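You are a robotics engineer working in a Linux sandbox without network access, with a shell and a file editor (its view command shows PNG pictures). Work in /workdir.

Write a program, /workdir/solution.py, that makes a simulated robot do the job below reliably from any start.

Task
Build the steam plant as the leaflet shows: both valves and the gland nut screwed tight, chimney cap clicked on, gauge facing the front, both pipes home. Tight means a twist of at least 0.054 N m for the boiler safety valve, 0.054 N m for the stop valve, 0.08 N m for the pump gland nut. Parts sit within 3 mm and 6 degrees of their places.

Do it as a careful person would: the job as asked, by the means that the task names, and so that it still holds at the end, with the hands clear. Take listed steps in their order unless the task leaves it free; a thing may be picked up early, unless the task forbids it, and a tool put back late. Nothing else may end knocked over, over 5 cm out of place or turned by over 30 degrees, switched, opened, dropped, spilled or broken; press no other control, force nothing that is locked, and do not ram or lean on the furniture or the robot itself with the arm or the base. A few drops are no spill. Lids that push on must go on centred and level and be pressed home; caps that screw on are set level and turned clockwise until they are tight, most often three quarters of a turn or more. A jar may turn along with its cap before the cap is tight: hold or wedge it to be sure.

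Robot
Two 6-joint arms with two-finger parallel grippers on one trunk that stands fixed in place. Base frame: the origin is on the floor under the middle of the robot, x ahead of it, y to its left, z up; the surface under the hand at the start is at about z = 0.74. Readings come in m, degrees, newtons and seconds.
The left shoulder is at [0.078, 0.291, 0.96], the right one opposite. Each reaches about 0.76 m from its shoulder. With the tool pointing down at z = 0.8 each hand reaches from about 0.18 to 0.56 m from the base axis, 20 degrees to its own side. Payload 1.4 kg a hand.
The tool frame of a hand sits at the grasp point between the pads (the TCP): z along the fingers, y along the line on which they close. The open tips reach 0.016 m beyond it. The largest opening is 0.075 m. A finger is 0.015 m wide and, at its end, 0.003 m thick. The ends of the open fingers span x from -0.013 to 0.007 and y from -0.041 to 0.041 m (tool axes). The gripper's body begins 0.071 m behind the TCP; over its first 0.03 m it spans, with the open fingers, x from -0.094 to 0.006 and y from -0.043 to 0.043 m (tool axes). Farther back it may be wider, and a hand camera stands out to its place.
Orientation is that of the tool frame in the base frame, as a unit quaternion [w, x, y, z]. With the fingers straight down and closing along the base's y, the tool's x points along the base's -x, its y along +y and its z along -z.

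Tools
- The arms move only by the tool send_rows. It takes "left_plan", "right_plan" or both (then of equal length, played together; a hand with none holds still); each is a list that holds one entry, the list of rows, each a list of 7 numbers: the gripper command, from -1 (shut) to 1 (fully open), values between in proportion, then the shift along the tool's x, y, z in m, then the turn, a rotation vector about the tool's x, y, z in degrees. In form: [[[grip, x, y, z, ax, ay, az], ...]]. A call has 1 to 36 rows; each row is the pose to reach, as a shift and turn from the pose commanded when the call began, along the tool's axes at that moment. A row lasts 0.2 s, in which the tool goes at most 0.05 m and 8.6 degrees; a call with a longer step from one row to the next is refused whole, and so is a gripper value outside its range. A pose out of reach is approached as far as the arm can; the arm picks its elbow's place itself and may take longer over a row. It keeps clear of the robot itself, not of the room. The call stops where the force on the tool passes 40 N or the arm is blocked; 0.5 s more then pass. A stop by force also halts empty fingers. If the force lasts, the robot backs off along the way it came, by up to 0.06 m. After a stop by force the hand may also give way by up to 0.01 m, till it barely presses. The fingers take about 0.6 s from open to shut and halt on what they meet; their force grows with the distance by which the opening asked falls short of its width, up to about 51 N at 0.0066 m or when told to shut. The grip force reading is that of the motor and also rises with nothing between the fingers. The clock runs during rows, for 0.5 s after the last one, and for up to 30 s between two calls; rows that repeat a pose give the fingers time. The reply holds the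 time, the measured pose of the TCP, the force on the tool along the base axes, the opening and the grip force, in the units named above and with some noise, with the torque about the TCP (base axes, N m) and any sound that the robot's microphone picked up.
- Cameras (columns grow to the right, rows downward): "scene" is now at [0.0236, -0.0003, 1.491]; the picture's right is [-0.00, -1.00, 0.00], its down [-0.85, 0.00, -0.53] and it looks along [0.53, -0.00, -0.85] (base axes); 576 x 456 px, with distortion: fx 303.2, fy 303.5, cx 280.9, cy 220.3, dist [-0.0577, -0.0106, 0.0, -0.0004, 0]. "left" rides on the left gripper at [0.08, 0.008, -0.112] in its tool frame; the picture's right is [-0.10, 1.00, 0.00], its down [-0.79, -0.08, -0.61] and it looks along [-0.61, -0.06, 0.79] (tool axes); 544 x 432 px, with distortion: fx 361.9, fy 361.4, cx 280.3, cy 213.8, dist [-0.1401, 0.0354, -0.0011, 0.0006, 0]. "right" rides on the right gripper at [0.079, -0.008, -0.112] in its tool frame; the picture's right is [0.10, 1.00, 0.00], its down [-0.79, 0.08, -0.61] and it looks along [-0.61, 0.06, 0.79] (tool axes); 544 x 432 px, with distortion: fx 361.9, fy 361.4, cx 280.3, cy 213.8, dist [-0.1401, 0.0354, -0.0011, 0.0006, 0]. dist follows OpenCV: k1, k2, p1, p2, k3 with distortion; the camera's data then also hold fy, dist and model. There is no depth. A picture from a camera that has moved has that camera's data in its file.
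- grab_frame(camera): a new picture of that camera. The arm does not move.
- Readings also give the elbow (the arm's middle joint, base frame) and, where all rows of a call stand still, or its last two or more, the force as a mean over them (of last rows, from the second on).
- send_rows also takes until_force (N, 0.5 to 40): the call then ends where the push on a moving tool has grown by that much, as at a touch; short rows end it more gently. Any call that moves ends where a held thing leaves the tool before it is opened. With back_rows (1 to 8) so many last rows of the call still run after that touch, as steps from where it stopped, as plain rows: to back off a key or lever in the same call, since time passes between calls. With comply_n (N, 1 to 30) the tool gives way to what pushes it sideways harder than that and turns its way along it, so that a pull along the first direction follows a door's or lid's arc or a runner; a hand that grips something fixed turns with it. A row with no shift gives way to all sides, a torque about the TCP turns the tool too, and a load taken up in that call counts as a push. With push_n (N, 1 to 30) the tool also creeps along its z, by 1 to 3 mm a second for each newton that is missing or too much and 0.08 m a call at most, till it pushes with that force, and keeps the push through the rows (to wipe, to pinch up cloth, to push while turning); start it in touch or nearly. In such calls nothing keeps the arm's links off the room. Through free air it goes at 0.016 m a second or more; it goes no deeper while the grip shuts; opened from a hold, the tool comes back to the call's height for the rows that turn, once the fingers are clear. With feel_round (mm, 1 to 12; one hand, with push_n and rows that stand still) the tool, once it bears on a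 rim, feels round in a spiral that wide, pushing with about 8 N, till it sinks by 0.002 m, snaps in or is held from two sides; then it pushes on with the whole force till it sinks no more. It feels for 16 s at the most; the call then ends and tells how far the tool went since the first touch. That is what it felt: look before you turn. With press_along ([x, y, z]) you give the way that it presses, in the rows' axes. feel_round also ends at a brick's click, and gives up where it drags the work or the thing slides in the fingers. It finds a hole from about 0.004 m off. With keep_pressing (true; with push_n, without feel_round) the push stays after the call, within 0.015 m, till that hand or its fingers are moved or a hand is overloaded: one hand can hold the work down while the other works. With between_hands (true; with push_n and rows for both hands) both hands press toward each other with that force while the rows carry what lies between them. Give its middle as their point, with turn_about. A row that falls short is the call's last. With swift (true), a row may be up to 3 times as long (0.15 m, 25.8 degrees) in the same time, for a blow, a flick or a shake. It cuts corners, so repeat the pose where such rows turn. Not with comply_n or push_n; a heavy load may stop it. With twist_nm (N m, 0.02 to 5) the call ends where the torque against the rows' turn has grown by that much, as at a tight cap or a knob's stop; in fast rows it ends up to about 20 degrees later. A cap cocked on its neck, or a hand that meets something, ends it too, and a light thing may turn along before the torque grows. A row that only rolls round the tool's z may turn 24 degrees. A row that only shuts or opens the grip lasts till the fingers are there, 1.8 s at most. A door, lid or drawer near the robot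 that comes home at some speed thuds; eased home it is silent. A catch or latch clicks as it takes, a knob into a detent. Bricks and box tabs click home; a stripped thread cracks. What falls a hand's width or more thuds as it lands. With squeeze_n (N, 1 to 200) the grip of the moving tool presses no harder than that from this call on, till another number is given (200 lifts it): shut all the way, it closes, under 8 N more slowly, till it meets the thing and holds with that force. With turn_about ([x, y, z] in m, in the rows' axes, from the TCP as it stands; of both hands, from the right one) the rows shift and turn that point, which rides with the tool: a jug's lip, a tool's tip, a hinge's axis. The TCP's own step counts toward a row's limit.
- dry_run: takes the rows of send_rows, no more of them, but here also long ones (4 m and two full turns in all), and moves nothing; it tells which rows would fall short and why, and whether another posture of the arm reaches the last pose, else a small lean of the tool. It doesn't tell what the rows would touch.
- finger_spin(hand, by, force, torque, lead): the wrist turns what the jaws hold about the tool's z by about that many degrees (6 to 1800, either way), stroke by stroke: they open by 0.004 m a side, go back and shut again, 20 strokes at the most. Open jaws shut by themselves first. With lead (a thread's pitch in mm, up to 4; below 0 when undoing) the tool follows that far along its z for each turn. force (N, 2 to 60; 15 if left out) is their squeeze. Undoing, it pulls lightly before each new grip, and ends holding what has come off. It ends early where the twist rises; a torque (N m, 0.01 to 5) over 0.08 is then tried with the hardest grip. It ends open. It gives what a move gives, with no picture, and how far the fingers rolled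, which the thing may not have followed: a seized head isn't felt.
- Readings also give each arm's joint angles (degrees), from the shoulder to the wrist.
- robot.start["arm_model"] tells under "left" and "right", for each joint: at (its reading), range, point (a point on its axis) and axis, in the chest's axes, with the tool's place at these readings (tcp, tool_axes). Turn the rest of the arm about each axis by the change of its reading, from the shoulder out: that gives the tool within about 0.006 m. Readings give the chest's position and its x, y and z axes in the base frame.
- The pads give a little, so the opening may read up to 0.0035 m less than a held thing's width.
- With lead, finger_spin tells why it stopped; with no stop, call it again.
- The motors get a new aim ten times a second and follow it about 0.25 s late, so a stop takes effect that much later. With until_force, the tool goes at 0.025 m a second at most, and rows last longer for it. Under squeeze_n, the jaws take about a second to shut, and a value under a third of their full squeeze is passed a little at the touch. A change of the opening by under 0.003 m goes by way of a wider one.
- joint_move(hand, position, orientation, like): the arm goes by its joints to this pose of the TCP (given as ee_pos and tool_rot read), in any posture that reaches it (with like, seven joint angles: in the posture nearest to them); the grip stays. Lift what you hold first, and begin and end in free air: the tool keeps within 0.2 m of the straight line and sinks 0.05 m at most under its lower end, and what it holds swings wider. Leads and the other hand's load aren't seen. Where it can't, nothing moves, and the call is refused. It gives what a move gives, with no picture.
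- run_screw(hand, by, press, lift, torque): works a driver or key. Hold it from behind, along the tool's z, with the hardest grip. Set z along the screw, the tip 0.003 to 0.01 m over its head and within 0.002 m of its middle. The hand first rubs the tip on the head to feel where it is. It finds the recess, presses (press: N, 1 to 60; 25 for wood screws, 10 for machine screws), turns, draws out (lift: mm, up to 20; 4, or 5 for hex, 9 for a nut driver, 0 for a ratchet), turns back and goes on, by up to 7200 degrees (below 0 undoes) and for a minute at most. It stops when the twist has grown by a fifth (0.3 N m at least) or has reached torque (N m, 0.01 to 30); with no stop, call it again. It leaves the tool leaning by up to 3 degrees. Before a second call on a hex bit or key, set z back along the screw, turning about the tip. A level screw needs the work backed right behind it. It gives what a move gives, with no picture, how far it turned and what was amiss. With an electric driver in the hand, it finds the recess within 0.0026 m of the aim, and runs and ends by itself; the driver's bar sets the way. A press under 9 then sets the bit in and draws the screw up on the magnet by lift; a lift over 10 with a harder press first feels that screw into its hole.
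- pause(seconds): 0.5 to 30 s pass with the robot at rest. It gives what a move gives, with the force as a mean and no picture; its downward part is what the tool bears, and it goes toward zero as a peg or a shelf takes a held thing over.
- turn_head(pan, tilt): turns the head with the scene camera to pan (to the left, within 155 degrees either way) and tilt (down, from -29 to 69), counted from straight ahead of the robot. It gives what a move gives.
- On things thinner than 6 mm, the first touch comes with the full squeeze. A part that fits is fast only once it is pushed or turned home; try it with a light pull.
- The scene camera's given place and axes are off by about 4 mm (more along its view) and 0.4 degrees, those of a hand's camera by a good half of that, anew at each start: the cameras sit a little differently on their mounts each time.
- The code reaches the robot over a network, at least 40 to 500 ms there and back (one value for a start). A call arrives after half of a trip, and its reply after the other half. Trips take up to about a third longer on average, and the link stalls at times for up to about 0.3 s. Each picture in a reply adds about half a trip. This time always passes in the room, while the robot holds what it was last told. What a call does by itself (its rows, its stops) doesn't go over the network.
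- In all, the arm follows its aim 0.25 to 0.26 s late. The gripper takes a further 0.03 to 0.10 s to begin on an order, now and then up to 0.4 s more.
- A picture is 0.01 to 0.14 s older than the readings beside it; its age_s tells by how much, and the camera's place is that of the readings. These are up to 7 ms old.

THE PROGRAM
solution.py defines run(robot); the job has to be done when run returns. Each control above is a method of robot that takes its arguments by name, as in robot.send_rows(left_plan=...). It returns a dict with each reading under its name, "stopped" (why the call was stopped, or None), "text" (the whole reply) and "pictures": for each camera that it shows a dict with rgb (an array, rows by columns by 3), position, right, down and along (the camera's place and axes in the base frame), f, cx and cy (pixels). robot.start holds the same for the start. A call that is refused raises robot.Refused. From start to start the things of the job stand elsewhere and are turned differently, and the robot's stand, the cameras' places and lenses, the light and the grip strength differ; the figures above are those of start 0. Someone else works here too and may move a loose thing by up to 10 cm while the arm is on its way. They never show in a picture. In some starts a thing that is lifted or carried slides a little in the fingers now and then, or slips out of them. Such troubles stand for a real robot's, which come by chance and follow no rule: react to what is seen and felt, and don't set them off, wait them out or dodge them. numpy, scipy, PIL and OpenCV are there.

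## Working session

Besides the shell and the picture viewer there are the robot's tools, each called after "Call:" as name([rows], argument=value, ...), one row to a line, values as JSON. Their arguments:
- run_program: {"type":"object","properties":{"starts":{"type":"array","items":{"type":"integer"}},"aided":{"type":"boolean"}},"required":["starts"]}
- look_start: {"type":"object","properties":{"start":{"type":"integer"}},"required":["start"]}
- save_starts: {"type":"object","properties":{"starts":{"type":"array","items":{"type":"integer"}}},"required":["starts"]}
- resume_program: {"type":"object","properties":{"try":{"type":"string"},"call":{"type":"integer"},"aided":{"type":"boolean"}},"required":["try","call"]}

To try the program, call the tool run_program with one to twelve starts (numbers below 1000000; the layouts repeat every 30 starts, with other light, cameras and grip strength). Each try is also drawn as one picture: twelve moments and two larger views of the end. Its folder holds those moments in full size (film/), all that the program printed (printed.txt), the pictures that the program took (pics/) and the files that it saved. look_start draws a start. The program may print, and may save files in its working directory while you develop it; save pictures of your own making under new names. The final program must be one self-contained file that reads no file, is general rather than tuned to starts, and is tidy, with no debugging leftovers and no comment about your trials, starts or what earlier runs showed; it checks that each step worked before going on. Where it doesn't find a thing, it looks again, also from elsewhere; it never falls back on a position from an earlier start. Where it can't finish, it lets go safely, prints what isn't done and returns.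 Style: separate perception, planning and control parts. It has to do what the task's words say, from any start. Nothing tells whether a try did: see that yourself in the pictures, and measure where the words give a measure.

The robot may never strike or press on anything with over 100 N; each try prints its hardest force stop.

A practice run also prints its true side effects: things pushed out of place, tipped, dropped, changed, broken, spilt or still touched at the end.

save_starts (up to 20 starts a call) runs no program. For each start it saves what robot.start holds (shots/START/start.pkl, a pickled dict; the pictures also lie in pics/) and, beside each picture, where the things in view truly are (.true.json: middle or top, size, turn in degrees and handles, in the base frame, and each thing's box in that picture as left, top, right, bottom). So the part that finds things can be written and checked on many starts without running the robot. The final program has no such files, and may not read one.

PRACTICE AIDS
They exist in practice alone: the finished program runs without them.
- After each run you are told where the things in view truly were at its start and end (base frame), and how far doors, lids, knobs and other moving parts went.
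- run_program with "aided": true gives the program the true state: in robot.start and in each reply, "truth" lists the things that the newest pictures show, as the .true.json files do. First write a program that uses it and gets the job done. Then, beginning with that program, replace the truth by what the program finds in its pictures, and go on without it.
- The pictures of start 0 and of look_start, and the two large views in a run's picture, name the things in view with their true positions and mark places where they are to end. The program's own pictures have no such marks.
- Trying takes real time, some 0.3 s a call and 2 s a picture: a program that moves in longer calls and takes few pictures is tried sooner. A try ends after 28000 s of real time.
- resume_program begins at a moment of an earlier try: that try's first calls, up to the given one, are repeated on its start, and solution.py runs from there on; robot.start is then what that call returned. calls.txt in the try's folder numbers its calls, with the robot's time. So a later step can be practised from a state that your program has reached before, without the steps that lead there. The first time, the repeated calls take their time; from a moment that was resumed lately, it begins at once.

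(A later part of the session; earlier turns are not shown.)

```bash
cd /workdir; wc -l src/*.py; ls runs | tail -12; cat solution.py | head -30
```

```text
   129 src/00_geometry.py
   184 src/10_shape.py
   194 src/12_parts.py
    33 src/14_hand_shape.py
   134 src/16_kinds.py
   291 src/20_fit.py
    76 src/24_colour.py
   222 src/26_scene.py
   218 src/28_search.py
   153 src/30_arm.py
   152 src/32_space.py
   262 src/34_route.py
    60 src/36_sight.py
   212 src/40_hand.py
   213 src/42_pilot.py
   276 src/44_skills.py
   120 src/50_job.py
  2929 total
023_start0
023_start12
023_start13
023_start15
023_start3
023_start6
023_start7
023_start9
024_start13
024_start15
024_start3
025_start9
import sys; sys.path.insert(0,'/workdir/dev')
from harness import *
def run(robot):
    np.set_printoptions(precision=2,suppress=True)
    D=Dev(robot); rig=Rig(D)
    for h in rig.hands:
        h.travel([posture(h,PARK)],opening=0)
        for spot in (PARK,(0.4,0.3,0.9,0,20),(0.55,0.3,0.88,0,30)):
            h.travel([posture(h,spot)])
            for k in (0,1):
                r=rig.call('pause',seconds=0.5); t=r['t']; q=h.angles.copy()
                pos,rot=r[h.side+'_ee_pos'],r[h.side+'_tool_rot']
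                if k: pos=(np.array(pos)+[0,0,.01]).tolist()
                try: r=rig.call('joint_move',hand=h.side,position=pos,orientation=rot,like=r[h.side+'_joint angles'])
                except Trouble as e: print(e); continue
                h.aim=backward(h.model.base,quaternion_pose(pos,rot))
                print(h.side,k,f"dt {r['t']-t:.1f}",(h.angles-q)/DEG,(h.aim-h.angles)/DEG,r['text'].split('\n')[0][:60],h.opening)
```

```bash
cd /workdir; cat src/40_hand.py
```

```text
# =============================================================================
# Control: one arm
# =============================================================================

ROW_SHIFT, ROW_TURN, MOST_ROWS = 45 * MM, 8 * DEG, 36
STIFFNESS = np.array([80.0, 80, 80, 10, 10, 10])
FRICTION = np.array([0.17, 0.4, 0.28, 0.2, 0.22, 0.22]) * DEG
THINNEST = 3.4 * MM
POSE_SCATTER = np.diag(np.r_[np.full(3, 0.6 * MM), np.full(3, 0.15 * DEG)] ** 2)


class Trouble(Exception):
    """A step did not go as planned."""


class Blocked(Trouble):
    """An arm did not get where it was sent."""


class Lost(Trouble):
    """A part is not where it was thought to be."""


class Unseen(Trouble):
    """The pictures do not show how a part lies in the jaws."""


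def straight(start, goal, step=5 * MM):
    """Poses along a straight line, without the first."""
    twist = twist_between(start, goal)
    count = int(max(np.linalg.norm(twist[:3]) / step, np.linalg.norm(twist[3:]) / (4 * DEG))) + 1
    return np.array([start @ twist_to_pose(twist * (i + 1) / count) for i in range(count)])


class Hand:
    """Moves one arm and keeps track of its aim, its true pose and its load."""

    def __init__(self, rig, side):
        self.rig, self.side = rig, side
        self.model = ArmModel(side, rig.robot.start)
        self.optics = rig.robot.start["pictures"][side]
        self.frame = Frame(np.eye(4))
        self.correction = np.eye(4)
        self.load, self.load_width = None, 0.0
        self.asked = WIDEST
        self.read(rig.robot.start)
        self.aim, self.lead, self.lead_samples = self.angles, np.zeros(6), 0

    def read(self, reply):
        self.angles = self.model.read_angles(reply)
        self.opening = reply[self.side + "_finger_gap"]
        self.frame.local = self.correction @ self.model.tool(self.angles)

    @property
    def pose(self):
        return self.frame.local

    def solve(self, poses):
        return self.model.solve(inverse(self.correction) @ poses)

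    def anchor(self, view):
        """Takes the tool's pose from a picture that its camera has just taken."""
        self.frame.local = view.tool.world
        self.correction = self.pose @ inverse(self.model.tool(self.angles))

    def bodies(self):
        return arm_bodies(self.model, self.angles, self.opening)

    def cloud(self, opening=None):
        """Points on the gripper and its load, in the tool frame."""
        points = gripper_cloud(self.model, max(self.opening, opening or 0))
        if self.load:
            points = np.vstack([points, carry(self.load.local, thinned(self.load.shape.skin, 5 * MM))])
        return points

    def send(self, aims, opening=None, **options):
        """Plays motor angles as rows, with further rows between those that lie too far apart."""
        self.asked = self.asked if opening is None else float(np.clip(opening, 0, WIDEST))
        aims = np.vstack([self.aim, aims])
        counts = np.int32(self.row_shares(aims) / 1.05) + 1
        aims = np.vstack([np.linspace(a, b, count + 1)[1:] for a, b, count in zip(aims, aims[1:], counts)])
        for first in range(0, len(aims), MOST_ROWS):
            batch = aims[first:first + MOST_ROWS]
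            origin = forward(self.model.base, self.aim)[0]
            rows = [[2 * self.asked / WIDEST - 1,
                     *(twist_between(origin, tool) / [1, 1, 1, DEG, DEG, DEG]).tolist()]
                    for tool in forward(self.model.base, batch)[0]]
            reply = self.rig.call("send_rows", **{self.side + "_plan": [rows]}, **options)
            self.aim = self.angles if reply["stopped"] or "out of reach" in reply["text"] else batch[-1]
            if reply["stopped"] or abs(self.aim - batch[-1]).max() > 3 * DEG:
                raise Blocked(f"the {self.side} arm fell short: {reply['stopped'] or 'out of reach'}")

    def row_shares(self, path):
        """What share of the longest row each step of a path takes."""
        tools = forward(self.model.base, path)[0]
        shifts = np.linalg.norm(np.diff(tools[:, :3, 3], axis=0), axis=1)
        turns = np.arccos(np.clip(((tools[1:, :3, :3] * tools[:-1, :3, :3]).sum((1, 2)) - 1) / 2, -1, 1))
        return np.maximum(shifts / ROW_SHIFT, turns / ROW_TURN)

    def paced(self, path, pace):
        """Rows along a path of motor angles, eased in and out, at a share of the top speed."""
        fine = fine_path(np.vstack([self.aim, path]), 2 * DEG)
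        cost = np.r_[0, np.cumsum(self.row_shares(fine) + 1e-9)] / pace
        speeds = np.ones(int(cost[-1] + 2))
        speeds[[0, -1]] = 0.5
        marks = np.cumsum(speeds) * cost[-1] / speeds.sum()
        return np.transpose([np.interp(marks, cost, joint) for joint in fine.T])

    def follow(self, path, pace, opening=None):
        """Goes along motor angles through free air, aiming ahead by what load and friction hold back."""
        path = np.vstack([self.angles, path])
        drag = FRICTION * np.tanh((path[-1] - path[max(len(path) - 5, 0)]) / (0.3 * DEG))
        aims = np.clip(path[1:] + self.lead + drag, self.model.low - [0, 0, 8 * DEG, 0, 0, 0], self.model.high)
        self.send(self.paced(aims, pace), opening)
        self.lead_samples = min(self.lead_samples + 1, 4)
        self.lead = self.lead + (self.aim - self.angles - drag - self.lead) / self.lead_samples

    def travel(self, path, pace=1.0, opening=None):
        self.correction, self.lead_samples = np.eye(4), 0
        self.follow(path, pace, opening)

    def move(self, goal, pace=0.4, opening=None):
        path = self.solve(straight(self.pose, goal))
        if self.model.leeway(path[-1]) < -DEG:
            raise Trouble(f"the {self.side} arm does not reach")
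        self.follow(path, pace, opening)

    def settle(self, goal, within, point=(0, 0, 0), tries=4):
        """Nudges the aim till a point that rides with the tool is near its goal."""
        for _ in range(tries):
            if np.linalg.norm((carry(self.pose, point) - carry(goal, point)) * [1, 1, 0.7]) < within:
                break
            self.send([self.aim + np.clip(self.solve(goal) - self.angles, -DEG, DEG)] * 2)

    def bear(self, poses, forces, point):
        """Goes through poses, one a row, with a point of the tool bearing down."""
        self.send(self.solve(poses) + self.lead + np.outer(forces, self.yielding(-UP, point)))

    def relax(self):
        """Takes all force off the tool."""
        self.lead, self.lead_samples = np.zeros(6), 0
        self.send(self.paced([self.angles], 0.5))

    def grip(self, opening, squeeze=200):
        self.send([self.aim], opening, squeeze_n=squeeze)

    @property
    def is_empty(self):
        return self.opening < THINNEST

    def holds(self, width):
        return not self.is_empty and -5 * MM < self.opening - width < 2.5 * MM

    def yielding(self, force, point=(0, 0, 0)):
        """By how much the aims must lead the joints for a point of the tool to exert a force."""
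        tool, places, axes = forward(self.model.base, self.angles)
        return cross(axes, carry(tool, point) - places[:-1]) @ force / STIFFNESS

    def look(self):
        """A picture from the hand's camera, placed by the readings."""
        picture = self.rig.call("grab_frame", camera=self.side)["pictures"][self.side]
        return self.view_of(picture)

    def view_of(self, picture):
        place, jacobian, spread = self.model.expect(lambda error: self.model.camera(self.angles, error))
        view = View(picture, place).loosen(np.linalg.inv(spread + POSE_SCATTER))
        view.learn = lambda *outcome: self.model.learn(jacobian, *outcome)
        view.tool = Frame(inverse(self.model.camera_mount()), view)
        view.screens = gripper_bodies(view.tool, self.opening) + self.rig.other(self).bodies()
        return view

    def find_mount(self):
        """Measures how the camera sits on the gripper, from the outline of the open fingers."""
        tool = Frame(np.eye(4))
        mount, jacobian, before = self.model.expect(self.model.camera_mount)
        view = View(self.optics, mount, tool).loosen(np.linalg.inv(before))
        bodies = gripper_bodies(tool, self.opening)
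        pairs = [(view, body) for body in bodies if body.name == "finger"]
        _, (after,) = fit(pairs, [view], bodies, (8, 5, 3, 2, 1, 0.7))
        self.model.learn(jacobian, before, twist_between(mount, view.local), after)


class Rig:
    """The link to the robot."""

    def __init__(self, robot):
        self.robot = robot
        self.hands = [Hand(self, side) for side in ("left", "right")]
        self.clicks = 0

    def other(self, hand):
        return self.hands[hand is self.hands[0]]

    def call(self, name, **arguments):
        try:
            reply = getattr(self.robot, name)(**arguments)
        except self.robot.Refused as refusal:
            raise Trouble(f"{name} was refused: {refusal}") from refusal
        if "left_ee_pos" in reply:
            self.clicks += any(sound in reply["text"].partition("heard:")[2] for sound in ("snap", "click"))
            for hand in self.hands:
                hand.read(reply)
        return reply

    def overview(self, pan, tilt):
        """A picture from the head camera."""
        self.call("turn_head", pan=pan, tilt=tilt)
        picture = self.call("grab_frame", camera="scene")["pictures"]["scene"]
        view = View(picture, camera_pose(picture)).loosen(information(5 * MM, 0.5 * DEG))
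        view.screens = [body for hand in self.hands for body in hand.bodies()]
        return view
```

```bash
cd /workdir; cat src/42_pilot.py; cat src/50_job.py
```

```text
# =============================================================================
# Control: moving about and looking
# =============================================================================

# Poses of the left tool (x, y, z, heading, pitch); the right one mirrors them.
PARK = (0.22, 0.5, 1.02, 50, 10)
SURVEY = [(0.25, 0.36, 0.98, 15, -5), (0.24, 0.12, 0.97, -45, -5), (0.30, 0.20, 1.0, -20, 12),
          (0.44, 0.14, 0.98, -30, 22), (0.40, 0.17, 0.97, 50, 12), (0.46, 0.38, 1.0, 10, 22),
          (0.37, 0.50, 0.97, -65, 10)]
WORK_AREA = (0.2, -0.62), (0.86, 0.7)
SEARCH_ORDER = ("boiler", "firebox", "tank", "pump", "wide pipe", "narrow pipe", "lid", "chimney", "ram",
                "gauge", "burner", "strainer", "cap", "gland nut", "stop valve", "safety valve")
LEAST_SIGHT = 0.42
SEAT_SHIFT, SEAT_TURN = 2 * MM, 4 * DEG


def posture(hand, spot):
    x, y, z, yaw, pitch = spot
    sign = 1 if hand.side == "left" else -1
    return hand.model.solve(pose(tool_rotation(sign * yaw * DEG, pitch * DEG), (x, sign * y, z)))


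class Pilot:
    """Takes the arms from place to place, clear of the scene and of each other."""

    def __init__(self, rig, scene):
        self.rig, self.scene = rig, scene

    def space(self):
        return Space(self.scene, [hand.load for hand in self.rig.hands])

    def try_go(self, hand, goal, opening=None):
        other = self.rig.other(hand)
        if arm_gap(hand.model, goal, other.model, other.angles) < ARM_GAP / 2:
            return False
        path = plan_path(self.space(), hand.model, hand.angles, goal, hand.cloud(opening),
                         other.model, other.angles)
        if path is None:
            return False
        try:
            hand.travel(path, 0.7 if hand.load else 1.0, opening)
        except Blocked:
            return False
        return True

    def go(self, hand, goal, opening=None):
        other = self.rig.other(hand)
        if not (self.try_go(hand, goal, opening)
                or self.try_go(other, posture(other, PARK)) and self.try_go(hand, goal, opening)):
            raise Trouble(f"no clear path for the {hand.side} arm")

    def make_room(self, hand, tools):
        """Parks the other arm if it is near any of the poses that a hand is about to take."""
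        other = self.rig.other(hand)
        if arm_gap(hand.model, hand.model.solve(tools), other.model, other.angles).min() < 2 * ARM_GAP:
            self.park(other)

    def park(self, hand):
        self.go(hand, posture(hand, PARK))

    def post(self, hand, marks, hiding, other_path=(), eyes=(), slope=30 * DEG):
        """Brings a hand to where its camera shows the marks. Returns whether it got there."""
        other = self.rig.other(hand)
        goal = plan_view(self.space(), hand, marks, hiding, other.model, [other.angles, *other_path],
                         eyes, slope)
        return goal is not None and self.try_go(hand, goal, WIDEST)


class Watcher:
    """Takes the pictures that keep the scene true."""

    def __init__(self, pilot):
        self.pilot, self.rig, self.scene = pilot, pilot.rig, pilot.scene

    def look(self, hand):
        view = hand.look()
        if self.scene.register(view):
            hand.anchor(view)
        return view

    def survey(self):
        """Pictures of the whole table, from both hands and the head."""
        views = []
        for hand in self.rig.hands:
            for spot in SURVEY:
                if self.pilot.try_go(hand, posture(hand, spot), 0):
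                    views.append(self.look(hand))
            self.pilot.park(hand)
        for pan in (20, -20):
            views.append(self.rig.overview(pan, 50))
            self.scene.register(views[-1])
        return views

    def find_parts(self, names, views, area=WORK_AREA):
        for name in names:
            self.scene.parts.pop(name, None)
        finder = Finder(self.scene, views, *area)
        for body in self.scene.parts.values():
            finder.exclude(body)
        for name in sorted(names, key=SEARCH_ORDER.index):
            body = finder.find(KINDS[name])
            if body:
                self.scene.parts[name] = body
                finder.exclude(body)

    def refit(self, body, views):
        """Fits a part that stands on the plant to pictures, and rates it."""
        body.loosen_about(body.local[:3, 3], information(2.5 * MM, 4 * DEG))
        outlines, _ = fit([(view, body) for view in views], [body],
                          [other for other in self.scene.bodies() if other.name != body.name])
        body.quality = edge_support(outlines.values())

    def sight(self, hand, body, earlier=()):
        """Refits a resting part in a new picture, which is returned."""
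        view = self.look(hand)
        views = [view, *earlier]
        if self.scene.near_seat(body):
            self.refit(body, views)
        else:
            found = Judge(self.scene, views).follow(body)
            body.local, body.quality = found.local, found.quality
        if body.quality < LEAST_SIGHT:
            raise Lost(f"the {body.name} is not where it was")
        return view

    def find_in_hand(self, body, views, slack):
        """Fits a held part to pictures; if it looks wrong, tries how it may have slid or swung."""
        expected, down = body.local, -views[0].tool.world[2, :3] * [1, 0, 1]
        info = information(slack * np.array([1.5, 0.8, 1.5]) * MM, slack * np.array([1.5, 3, 2]) * DEG)
        trials = []
        for drop, swing in itertools.product((0, 6 * MM, 12 * MM), np.array([0, 12, -12, 25, -25]) * DEG):
            body.local = shift(*(drop * down)) @ turn(Y_AXIS, swing, (0, 0, 8 * MM)) @ expected
            body.loosen_about(np.zeros(3), info)
            outlines, _ = fit([(view, body) for view in views], [body], self.scene.bodies(), (6, 4, 2, 1))
            trials.append((edge_support(outlines.values()) + 0.14 * (not trials), body.local, body.prior))
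            if trials[0][0] > 0.72:
                break
        _, body.local, body.prior = max(trials, key=lambda trial: trial[0])

    def measure(self, hand, observer, base=None, slack=1.0):
        """Fits the hand's load, the hand and the part's base to pictures from the hands."""
        body, views = hand.load, [self.look(eye) for eye in (hand, observer) if eye]
        body.parent = views[0].tool
        self.find_in_hand(body, views, slack)
        free = [body, *views]
        if base in self.scene.seated:
            free.append(base.loosen(information(0.5 * MM, 0.5 * DEG), KINDS[base.name].seat_pose))
        pairs = [(view, body) for view in views] + [p for view in views for p in self.scene.landmarks(view)]
        outlines, _ = fit(pairs, free, self.scene.bodies(), (1.5, 1, 0.7))
        hand.anchor(views[0])
        body.parent = hand.frame
        body.quality = edge_support(outlines[view, body] for view in views)
        return views

    def shows_seated(self, kind, views):
        """Whether pictures show a part on its seat. It is left at the pose that they show."""
        body = self.scene.parts[kind.name]
        trials = [Body(kind.name, kind.shape, place)
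                  for place in (self.scene.seat_like(kind, body.world), body.world)]
        for trial in trials:
            self.refit(trial, views)
        best = trials[trials[1].quality > trials[0].quality + 0.03]
        self.scene.detach(body)
        body.local, body.quality = best.local, best.quality
        miss = twist_between(self.scene.seat_like(kind, body.world), body.world)
        return (body.quality > LEAST_SIGHT and np.linalg.norm(miss[:3]) < SEAT_SHIFT
                and np.linalg.norm(miss[3:]) < SEAT_TURN)

    def close_ups(self, kind):
        """Pictures of a part's seat from two sides."""
        marks = carry(self.scene.seat_of(kind), thinned(kind.shape.skin, 8 * MM))
        marks = marks[marks[:, 2] > marks[:, 2].max() - 15 * MM] if kind.well else marks
        hiding, views = self.scene.bodies([self.scene.parts.get(kind.name)]), []
        for hand in self.rig.hands * 2:
            if len(views) < 2 and self.pilot.post(hand, marks, hiding, eyes=[view.world[:3, 3] for view in views],
                                                  slope=(70 if kind.well else 35) * DEG):
                views.append(self.look(hand))
        return views

    def look_around(self, spot):
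        """Pictures of the table around a spot, from both hands and the head."""
        around = np.arange(12) * np.pi / 6
        marks = np.c_[spot[:2] + 0.1 * np.c_[np.cos(around), np.sin(around)], np.full(12, BOARD_TOP + 0.02)]
        views = []
        for hand in sorted(self.rig.hands, key=lambda hand: -hand.model.base[1, 3] * spot[1])[::-1]:
            for slope in 75 * DEG, 45 * DEG:
                eyes = [view.world[:3, 3] for view in views]
                if self.pilot.post(hand, marks, self.scene.seated, eyes=eyes, slope=slope):
                    views.append(self.look(hand))
            self.pilot.park(hand)
        views.append(self.rig.overview(heading(spot) / DEG, 50))
        self.scene.register(views[-1])
        return views

    def find_again(self, kind):
        """Looks for a part around where it last was, then on its seat, then all over the table."""
        name, last = kind.name, self.scene.parts.get(kind.name)
        if last:
            spot = last.middle
            self.find_parts([name], self.look_around(spot), (spot[:2] - 0.16, spot[:2] + 0.16))
            found = self.scene.parts.get(name)
            if self.scene.near_seat(last) and (not found or found.quality < 0.8):
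                self.scene.parts[name] = last
                if self.shows_seated(kind, self.close_ups(kind)):
                    return self.scene.attach(kind)
                if last.quality < (found.quality if found else LEAST_QUALITY):
                    self.scene.parts[name] = found
        if not self.scene.parts.get(name):
            self.scene.parts.pop(name, None)
            self.find_parts([name], self.survey())
        if name not in self.scene.parts:
            raise Lost(f"the {name} is nowhere to be seen")

# =============================================================================
# The job
# =============================================================================

MOST_LEGS = 12


def first_look(rig):
    """Parks the arms out of the head's sight and finds the board."""
    for hand in rig.hands:
        hand.find_mount()
        hand.travel([posture(hand, PARK)], opening=0)
    for pan, tilt in (0, 54), (10, 46), (-10, 62):
        scene = Scene.from_overview(rig.overview(pan, tilt))
        if scene:
            return scene
    raise Trouble("the bedplate was not found")


@contextlib.contextmanager
def tolerated():
    """Reports trouble in a step that the job can go on without."""
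    try:
        yield
    except Trouble as trouble:
        print(f"trouble: {trouble}")


class Builder:
    """Fits the parts in the leaflet's order, and gets over what goes wrong on the way."""

    def __init__(self, rig):
        self.rig, self.scene = rig, first_look(rig)
        self.pilot = Pilot(rig, self.scene)
        self.watcher = Watcher(self.pilot)

    def router(self, kind, barred=()):
        return Router(self.scene, self.rig.hands, kind, barred)

    def carry_out(self, kind, leg, barred):
        """Makes a transfer. If it fails, the hand draws back and the grasp is barred."""
        transfer = Transfer(self.watcher, kind, leg)
        try:
            transfer.run()
        except Trouble as trouble:
            if transfer.attempted is not None:
                barred.append((leg.hand, transfer.attempted))
            with tolerated():
                transfer.abandon(isinstance(trouble, Lost))
            raise

    def lay_down(self):
        """Empties the hands onto the board."""
        for body in [hand.load for hand in self.rig.hands if hand.load]:
            kind, barred = KINDS[body.name], []
            for _ in range(3):
                leg = body.parent and self.router(kind, barred).way_down(body)
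                with tolerated():
                    if leg:
                        self.carry_out(kind, leg, barred)

    def stage(self, kind):
        """Moves a part aside early if the plant will stand in the way when its turn comes."""
        body, future = self.scene.parts.get(kind.name), self.scene.foreseen(kind)
        if body and not Router(future, self.rig.hands, kind).first_leg(future.parts[kind.name]):
            leg = self.router(kind).first_leg(body, future)
            if leg:
                with tolerated():
                    self.carry_out(kind, leg, [])
                self.lay_down()

    def fit(self, kind):
        """Brings one part to its seat, in as many transfers as it takes."""
        barred, lost = [], kind.name not in self.scene.parts
        for _ in range(MOST_LEGS):
            try:
                if lost:
                    self.lay_down()
                    self.watcher.find_again(kind)
                    lost = False
                if not self.scene.is_seated(kind):
                    leg = self.router(kind, barred).first_leg(self.scene.parts[kind.name])
                    if leg is None:
                        raise Lost(f"there is no way to take the {kind.name} to its seat")
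                    self.carry_out(kind, leg, barred)
            except Trouble as trouble:
                print(f"trouble: {trouble}")
                lost = lost or isinstance(trouble, (Lost, Unseen))
            if self.scene.is_seated(kind):
                return
        raise Trouble(f"the {kind.name} could not be fitted")

    def prepare(self):
        self.watcher.find_parts(list(KINDS), self.watcher.survey())
        for kind in KINDS.values():
            self.stage(kind)

    def build(self):
        self.prepare()
        for kind in KINDS.values():
            self.fit(kind)

    def finish(self):
        """Lets go, draws the arms back and returns the names of the parts that are not fitted."""
        self.lay_down()
        for hand in self.rig.hands:
            with tolerated():
                self.pilot.park(hand)
        return [name for name, kind in KINDS.items() if not self.scene.is_seated(kind)]


def run(robot):
    missing = list(KINDS)
    with tolerated():
        builder = Builder(Rig(robot))
        with tolerated():
            builder.build()
        missing = builder.finish()
    print(f"not fitted: {', '.join(missing)}" if missing else "the steam plant is built")
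```

```bash
cd /workdir; cat src/44_skills.py; cat src/16_kinds.py
```

```text
# =============================================================================
# Control: picking, placing and fastening
# =============================================================================

STIR_ROWS, STIR_RADIUS, STIR_SWING, STIR_FORCE = 20, 1.5 * MM, 3.5 * DEG, 2.5
SLIDE_FORCE = 1.2
STROKE_TURNS = np.arange(96, -97, -8) * DEG
SCREW_GAP = 0.8 * MM
SCREW_SQUEEZE, THREAD_PITCH, OVERTURN = 14, 1 * MM, 400 * DEG


def stand_off(space, hand, grasp, cloud):
    """The pose from which a grasp is best approached, and to which the hand draws back."""
    near = grasp @ shift(z=-BACK_OFF)
    options = [shift(z=up) @ grasp @ shift(z=-back)
               for up, back in ((0, 0.09), (0.03, 0.06), (0.06, BACK_OFF), (0, 0.06), (0, 0.04))]
    return max(options, key=lambda option: min(space.room(straight(near, option), cloud).min(), 0.01)
               - (hand.model.leeway(hand.model.solve(option)) < DEG))


def stirred(poses, point, radius, swing):
    """The poses with a circling and a swinging about the upright through a point laid over them."""
    rows = np.arange(len(poses))
    fade = np.minimum(rows[::-1] / 3, 1)
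    circle = radius * fade * np.exp(2j * np.pi * rows / 9)
    yaws = swing * fade * np.sin(np.pi * rows / 2)
    return np.array([shift(step.real, step.imag) @ turn(UP, yaw, carry(tool, point)) @ tool
                     for step, yaw, tool in zip(circle, yaws, poses)])


class Transfer:
    """Carries out one leg of a part's route."""

    def __init__(self, watcher, kind, leg):
        self.watcher, self.pilot, self.scene = watcher, watcher.pilot, watcher.scene
        self.kind, self.leg, self.hand, self.station = kind, leg, leg.hand, leg.station
        self.body = self.scene.parts[kind.name]
        self.entry = self.station.entry
        self.rim = kind.rim if self.station.final else self.entry
        self.thread = kind.thread * MM * self.station.final
        self.observer, self.is_in = None, False
        self.attempted = self.body.world @ leg.pick

    def run(self):
        if self.thread and not self.hand.load and self.is_sunk():
            self.take_hold(self.leg.put, self.target)
        else:
            if not self.hand.load:
                self.pick()
            self.attempted = self.station.place @ self.leg.put
            self.bring()
            self.insert() if self.entry else self.press(1.0)
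        self.is_in = True
        if self.thread:
            self.screw()
        self.release()
        if self.station.final:
            self.confirm()

    def abandon(self, lost):
        """Takes the hand out after a mishap: up with its load, or else open and back."""
        hand = self.hand
        if hand.load and not lost and not self.is_in:
            rise = self.rim + HOVER - self.offset[2]
            if rise > 3 * MM and np.hypot(*self.offset[:2]) < 30 * MM:
                hand.move(shift(z=rise) @ hand.pose)
        elif hand.load or np.linalg.norm(hand.pose[:3, 3] - self.body.middle) < self.kind.shape.radius + 0.02:
            self.release()

    # Where things are

    def respin(self, place, like):
        return spun_like(place, like) if self.kind.symmetry == ROUND else place

    @property
    def target(self):
        place = self.station.place
        return self.scene.seat_like(self.kind, place) if self.station.final else place

    def goal(self, height=0.0):
        """The tool's pose that holds the part at a height over its station."""
        return shift(z=height) @ self.target @ inverse(self.body.local)

    def swung(self, angle, height):
        """The tool's pose in the planned grasp, swung about the part's axis."""
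        return shift(z=height) @ self.target @ turn(UP, angle) @ self.leg.put

    @property
    def foot(self):
        return self.body.local[:3, 3]

    @property
    def offset(self):
        """Where the part's foot is, counted from its station."""
        return (self.body.world - self.target)[:3, 3]

    def is_sunk(self):
        return -3 * MM < self.offset[2] < self.entry - 2.2 * MM and np.hypot(*self.offset[:2]) < 4.5 * MM

    def check_hold(self):
        if self.hand.is_empty:
            raise Lost(f"the {self.body.name} has left the jaws")

    def measure(self, slack=1.0):
        self.check_hold()
        if self.station.final and self.offset[2] < self.kind.well * MM / 2 and self.kind.well:
            self.watcher.look(self.hand)
            return
        base = self.scene.base_of(self.kind) if self.station.final else None
        self.watcher.measure(self.hand, self.observer, base, slack if self.observer else slack / 2)
        self.body.local = self.respin(self.body.local, inverse(self.leg.put))
        if self.body.quality < 0.35:
            raise Unseen(f"the {self.body.name} is not seen in the hand")

    # The steps

    def take_hold(self, grip, planned):
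        """Closes the jaws on the part, which was planned to be at a pose, looking at it on the way."""
        hand, body = self.hand, self.body
        opening = open_for(self.leg.width, self.leg.origin.play)

        def grasp(back=0.0):
            return self.respin(body.local, planned) @ grip @ shift(z=-back)

        start = stand_off(self.pilot.space(), hand, grasp(), hand.cloud(opening))
        self.pilot.make_room(hand, np.array([start, grasp(), shift(z=self.leg.origin.lift) @ grasp()]))
        self.pilot.go(hand, hand.model.solve(start), opening)
        first = self.watcher.sight(hand, body)
        hand.move(grasp(BACK_OFF), 0.7)
        self.watcher.sight(hand, body, [first])
        hand.move(grasp(BACK_OFF - 10 * MM))
        hand.settle(grasp(BACK_OFF - 10 * MM), 2.5 * MM)
        hand.move(grasp(7 * MM))
        hand.move(grasp())
        hand.settle(grasp(), 1.2 * MM)
        held = inverse(hand.pose) @ body.local
        hand.grip(0)
        if not hand.holds(self.leg.width):
            raise Lost(f"the jaws missed the {body.name}")
        body.local, body.parent = self.respin(held, inverse(self.leg.put)), hand.frame
        hand.load, hand.load_width, hand.lead_samples = body, self.leg.width, 0

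    def pick(self):
        self.take_hold(self.leg.pick, self.body.local)
        self.hand.move(shift(z=self.leg.origin.lift) @ self.hand.pose)
        self.check_hold()

    def bring(self):
        """Carries the part to above its station, with the other hand watching."""
        hand, observer = self.hand, self.pilot.rig.other(self.hand)
        self.body.local = self.respin(self.body.local, inverse(self.leg.put))
        hover = self.goal(self.rim + HOVER)
        tools = [hover, self.goal(), self.goal() @ shift(z=-0.09), self.goal(0.06) @ shift(z=-BACK_OFF)]
        if self.thread:
            tools += [self.swung(angle, 0) for angle in self.stroke_range()[::3]]
        path = hand.model.solve(np.array(tools))
        skin = thinned(self.kind.shape.skin, 8 * MM)
        marks = carry(shift(z=self.rim + 3 * MM) @ self.target, skin)
        hiding = self.scene.bodies([self.body]) + arm_bodies(hand.model, path[0], hand.opening)
        if self.pilot.post(observer, marks, hiding, path, [carry(hover, hand.model.mount[:3, 3])]):
            self.observer = observer
        else:
            self.pilot.park(observer)
        self.check_hold()
        self.pilot.go(hand, path[0])
        self.check_hold()
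        self.measure(slack=2)
        slid = twist_between(self.leg.put, inverse(self.body.local))
        if np.linalg.norm(slid[:3]) > 6 * MM or np.linalg.norm(slid[3:]) > 10 * DEG:
            self.attempted = None
            raise Trouble(f"the {self.body.name} has shifted in the jaws")

    def touch_down(self):
        hand, entry = self.hand, self.entry
        if self.offset[2] > self.rim + 9 * MM > entry + 9 * MM:
            hand.move(self.goal(self.rim + 3 * MM))
        hand.move(self.goal(entry + 7 * MM))
        hand.move(self.goal(entry + 3 * MM))
        hand.settle(self.goal(entry + 2.5 * MM), 1.5 * MM, self.foot, tries=2)
        hand.bear(np.array([self.goal(entry - 1.5 * MM)] * 3), np.ones(3), self.foot)

    def stir(self, centre):
        """Rubs the part about on the rim of its station, so that it may find its way in."""
        poses = [shift(*centre) @ self.goal(min(self.offset[2], self.entry))] * STIR_ROWS
        self.hand.bear(stirred(poses, self.foot, STIR_RADIUS, STIR_SWING),
                       np.minimum(np.arange(STIR_ROWS) / 8, 1) * STIR_FORCE, self.foot)

    def press(self, force):
        """Slides the part down and presses it onto its station."""
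        end, gentle = self.station.shy, min(force, SLIDE_FORCE)
        heights = np.linspace(self.offset[2], end, int(abs(self.offset[2] - end) / (3 * MM)) + 3)
        poses = np.array([self.goal(height) for height in np.r_[heights, np.full(7, end)]])
        forces = np.r_[np.full(len(heights), gentle), np.linspace(gentle, force, 5), force, force]
        self.hand.bear(stirred(poses, self.foot, MM, 1.5 * DEG) if self.entry else poses, forces, self.foot)

    def insert(self):
        """Works the part down into its station, or as far as its thread."""
        seating, clicks = self.station.final and not self.station.shy, self.pilot.rig.clicks
        force, centre = self.kind.press if seating else STIR_FORCE, np.zeros(3)
        for attempt in range(9):
            if not self.is_sunk():
                if attempt % 3 == 0 or np.hypot(*self.offset[:2]) > 4.5 * MM:
                    self.touch_down()
                    centre = np.zeros(3)
                self.stir(centre)
            if self.is_sunk() and not self.thread:
                self.press(force)
                if seating and self.kind.clicks and self.pilot.rig.clicks == clicks:
                    self.press(2 * force)
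            self.measure()
            if (self.offset[2] < self.thread + self.station.shy + 1.3 * MM
                    and np.hypot(*self.offset[:2]) < 2.5 * MM):
                return
            centre = np.clip(centre - 0.7 * self.offset * [1, 1, 0], -4 * MM, 4 * MM)
        raise Trouble(f"the {self.body.name} does not go in")

    def stroke_range(self):
        """The turns about the part's axis, highest first, through which the hand can swing freely."""
        model, middle = self.hand.model, len(STROKE_TURNS) // 2
        tools = np.array([self.swung(angle, 0) for angle in STROKE_TURNS])
        room = self.pilot.space().room(tools, gripper_cloud(model, open_for(self.leg.width)))
        free = (model.leeway(model.solve(tools)) > 4 * DEG) & (room > 2 * MM)
        free |= (STROKE_TURNS <= 0) & (STROKE_TURNS > -self.station.stroke)
        runs = np.cumsum(~free)
        return STROKE_TURNS[free & (runs == runs[middle])]

    def regrip(self, turns, height):
        """Opens the jaws, swings them back through turns and shuts them on the part again."""
        hand = self.hand
        hand.relax()
        hand.grip(open_for(self.leg.width))
        tools = np.array([self.swung(angle, height) for angle in turns])
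        hand.follow(hand.solve(tools), 1.0)
        self.body.local = inverse(self.leg.put)
        hand.settle(tools[-1], 2 * MM, self.foot)
        hand.grip(0, SCREW_SQUEEZE)
        self.check_hold()

    def screw(self):
        """Turns the part down stroke by stroke and on, so that the jaws slip on it at a set torque."""
        hand, turns = self.hand, self.stroke_range()
        angle, left = 0.0, 2 * np.pi * self.thread / THREAD_PITCH
        force = 1.5
        hand.grip(0, SCREW_SQUEEZE)
        for _ in range(3):
            while left > -OVERTURN:
                if not force:
                    self.regrip(turns[turns >= angle][::-1], max(left, 0) * THREAD_PITCH / (2 * np.pi))
                    angle = turns[0]
                way = turns[(turns <= angle) & (turns > angle - left - OVERTURN - 30 * DEG)]
                heights = (left + way - angle).clip(0) * THREAD_PITCH / (2 * np.pi)
                hand.bear(np.array(list(map(self.swung, way, heights))), np.full(len(way), force), self.foot)
                left, angle, force = left + way[-1] - angle, way[-1], 0.0
            self.measure(slack=2)
            if self.offset[2] < SCREW_GAP:
                return
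            left = 2 * np.pi * min(self.offset[2], self.thread) / THREAD_PITCH
        raise Trouble(f"the {self.body.name} does not screw down")

    def release(self):
        hand, body = self.hand, self.body
        hand.relax()
        self.scene.detach(body)
        hand.load = None
        hand.grip(open_for(self.leg.width, self.station.play))
        grasp = hand.pose
        hand.move(grasp @ shift(z=-BACK_OFF))
        hand.move(stand_off(Space(self.scene, [body]), hand, grasp, hand.cloud()), 0.7)

    def confirm(self):
        watcher, kind = self.watcher, self.kind
        views = [watcher.look(eye) for eye in (self.hand, self.observer) if eye]
        if not (watcher.shows_seated(kind, views) or watcher.shows_seated(kind, views + watcher.close_ups(kind))):
            raise (Trouble if self.body.quality > LEAST_SIGHT else Lost)(f"the {kind.name} is not on its seat")
        self.scene.attach(kind)

# =============================================================================
# The plant: its parts, where they sit and where they may be gripped
# =============================================================================

ROUND = 0


@dataclass
class Grip:
    """A section that the jaws may close on, across its axis (mm, degrees).

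    depth is how far past the TCP its middle lies between the fingers. A spin of 0 closes
    along the part's y, one of 90 along its x; without spins, any will do."""
    at: tuple
    width: float
    depth: float
    spins: tuple = None
    axis: tuple = (0, 0, 1)
    cost: float = 0.0


@dataclass
class Kind:
    """A part: it sits on its base at seat, and is engaged over the last entry mm of its way down.

    It is pressed home with so many newtons, or screwed down by thread mm. In a well that many mm
    deep the jaws may let go up to shy mm above the seat, and open by only play mm."""
    name: str
    shape: Shape
    symmetry: int
    base: str
    seat: tuple
    entry: float
    grips: list
    stands: bool = True
    press: float = 5.0
    clicks: bool = False
    thread: float = 0.0
    well: float = 0.0
    shy: float = 0.0
    play: float = 6.0

    @property
    def seat_pose(self):
        return pose(at=np.array(self.seat) * MM)

    @property
    def rim(self):
        """The height over the seat from which the part is free to move aside."""
        return max(self.entry, self.well) * MM

    @property
    def twins(self):
        """The turns about its own axis that leave the part looking the same."""
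        count = self.symmetry or 1
        return [turn(UP, 2 * np.pi * i / count) for i in range(count)]


ACROSS_X, ACROSS_Y = (90, 270), (0, 180)


def pipe_grips(half_span, top):
    return [Grip((0, 0, top - 2.9), 5.8, 6, axis=(1, 0, 0)),
            Grip((0, 0, top - 20), 2 * half_span + 5.8, 6, ACROSS_X, cost=0.5)]


KINDS = {kind.name: kind for kind in [
    Kind("burner", burner_shape(), ROUND, "bedplate", (-95.2, 0, 8), 7,
         [Grip((0, 0, 12.5), 33.8, 10)]),
    Kind("firebox", firebox_shape(), 2, "bedplate", (-95.2, 0, 8), 7,
         [Grip((0, 0, 30), 56.4, 3)]),
    Kind("boiler", boiler_shape(), 1, "firebox", (0, 0, 45.1), 6.9,
         [Grip((0, 0, 68), 56.2, 2), Grip((0, 0, 46), 56.2, 2)]),
    Kind("safety valve", safety_valve_shape(), ROUND, "boiler", (-19.4, 0, 90.8), 5.6,
         [Grip((0, 0, 23), 15.6, 9)], stands=False, thread=3),
    Kind("stop valve", stop_valve_shape(), ROUND, "boiler", (19.6, 0, 90.8), 6.6,
         [Grip((0, 0, 25.5), 15.6, 9)], thread=3),
    Kind("gauge", gauge_shape(), 1, "boiler", (0, -36.8, 67.4), 9.7,
         [Grip((0, 0, 39.4), 31, 7, ACROSS_X), Grip((0, 0, 42), 13.5, 7, ACROSS_Y),
          Grip((0, 0, 39.4), 31, 10, axis=(0, 1, 0), cost=1.5), Grip((0, 0, 15), 11.6, 10, cost=2.5)],
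         stands=False),
    Kind("chimney", chimney_shape(), ROUND, "boiler", (0, 0, 87.6), 12.2,
         [Grip((0, 0, 56), 18.2, 6)]),
    Kind("cap", cap_shape(), ROUND, "chimney", (0, 0, 66.9), 7.6,
         [Grip((0, 0, 12), 27.8, 10)], press=12, clicks=True),
    Kind("tank", tank_shape(), 1, "bedplate", (98.3, 0, 8), 7,
         [Grip((0, 0, 42), 49.6, 3), Grip((-7.4, 0, 42), 64.4, 3, ACROSS_X, cost=0.5)]),
    Kind("pump", pump_shape(), 2, "bedplate", (11.1, 0, 8), 7,
         [Grip((0, 0, 48), 53.4, 3, ACROSS_X), Grip((0, 0, 54), 18.8, 5, ACROSS_Y),
          Grip((20, 0, 52), 13.4, 10, cost=2.5), Grip((-20, 0, 52), 13.4, 10, cost=2.5)]),
    Kind("strainer", strainer_shape(), ROUND, "tank", (0, 0, 4), 12,
         [Grip((0, 0, 37), 18, 10), Grip((0, 0, 26), 18, 6)], well=54, shy=8, play=3),
    Kind("gland nut", nut_shape(), ROUND, "pump", (0, 0, 65.8), 6.6,
         [Grip((0, 0, 12), 23.4, 10)], thread=3),
    Kind("lid", lid_shape(), ROUND, "tank", (0, 0, 50.4), 7.3,
         [Grip((0, 0, 25), 13.8, 11)]),
    Kind("ram", ram_shape(), ROUND, "pump", (0, 0, 30), 51.6,
         [Grip((0, 0, 76), 22.2, 8), Grip((0, 0, 56), 9.6, 10, cost=1.0)], stands=False),
    Kind("wide pipe", wide_pipe_shape(), 2, "bedplate", (-33.1, 0, 60.2), 9,
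         pipe_grips(24.1, 59.7), stands=False),
    Kind("narrow pipe", narrow_pipe_shape(), 2, "bedplate", (48.25, 0, 60.5), 9,
         pipe_grips(17, 47.6), stands=False),
]}


def resting_poses(kind):
    """The ways the part may rest on a level floor at the origin, upright first."""
    shape = kind.shape
    centre = shape.skin.mean(0)
    hull = ConvexHull(shape.hull - centre)
    normals, heights = hull.equations[:, :3], -hull.equations[:, 3]
    around = np.arange(8) * np.pi / 4
    nudges = unit(np.c_[0.15 * np.cos(around), 0.15 * np.sin(around), np.ones(8)])
    downs = [-UP]
    for down in normals[np.argsort(heights)]:
        if kind.symmetry == ROUND:
            down = np.array([np.hypot(*down[:2]), 0, down[2]])
        if max(carry(twin, down) @ other for other in downs for twin in kind.twins) < 0.93:
            lifts = (hull.points @ basis(down) @ np.vstack([UP, nudges]).T).max(0)
            if lifts[1:].min() > lifts[0] - 0.06 * MM:
                downs.append(down)
    poses = []
    for down in downs:
        rot = align(down, -UP)
        poses.append(pose(rot, np.r_[-(rot @ shape.middle)[:2], -(shape.hull @ rot[2]).min()]))
    return poses


def turned_poses(kind, rest, step):
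    """A resting pose at all headings that differ."""
    order = 1 if abs(rest[2, 2]) < 0.99 else kind.symmetry
    headings = np.arange(0, 2 * np.pi / order - 1e-6, step) if order else [0]
    return [turn(UP, angle) @ rest for angle in headings]
```

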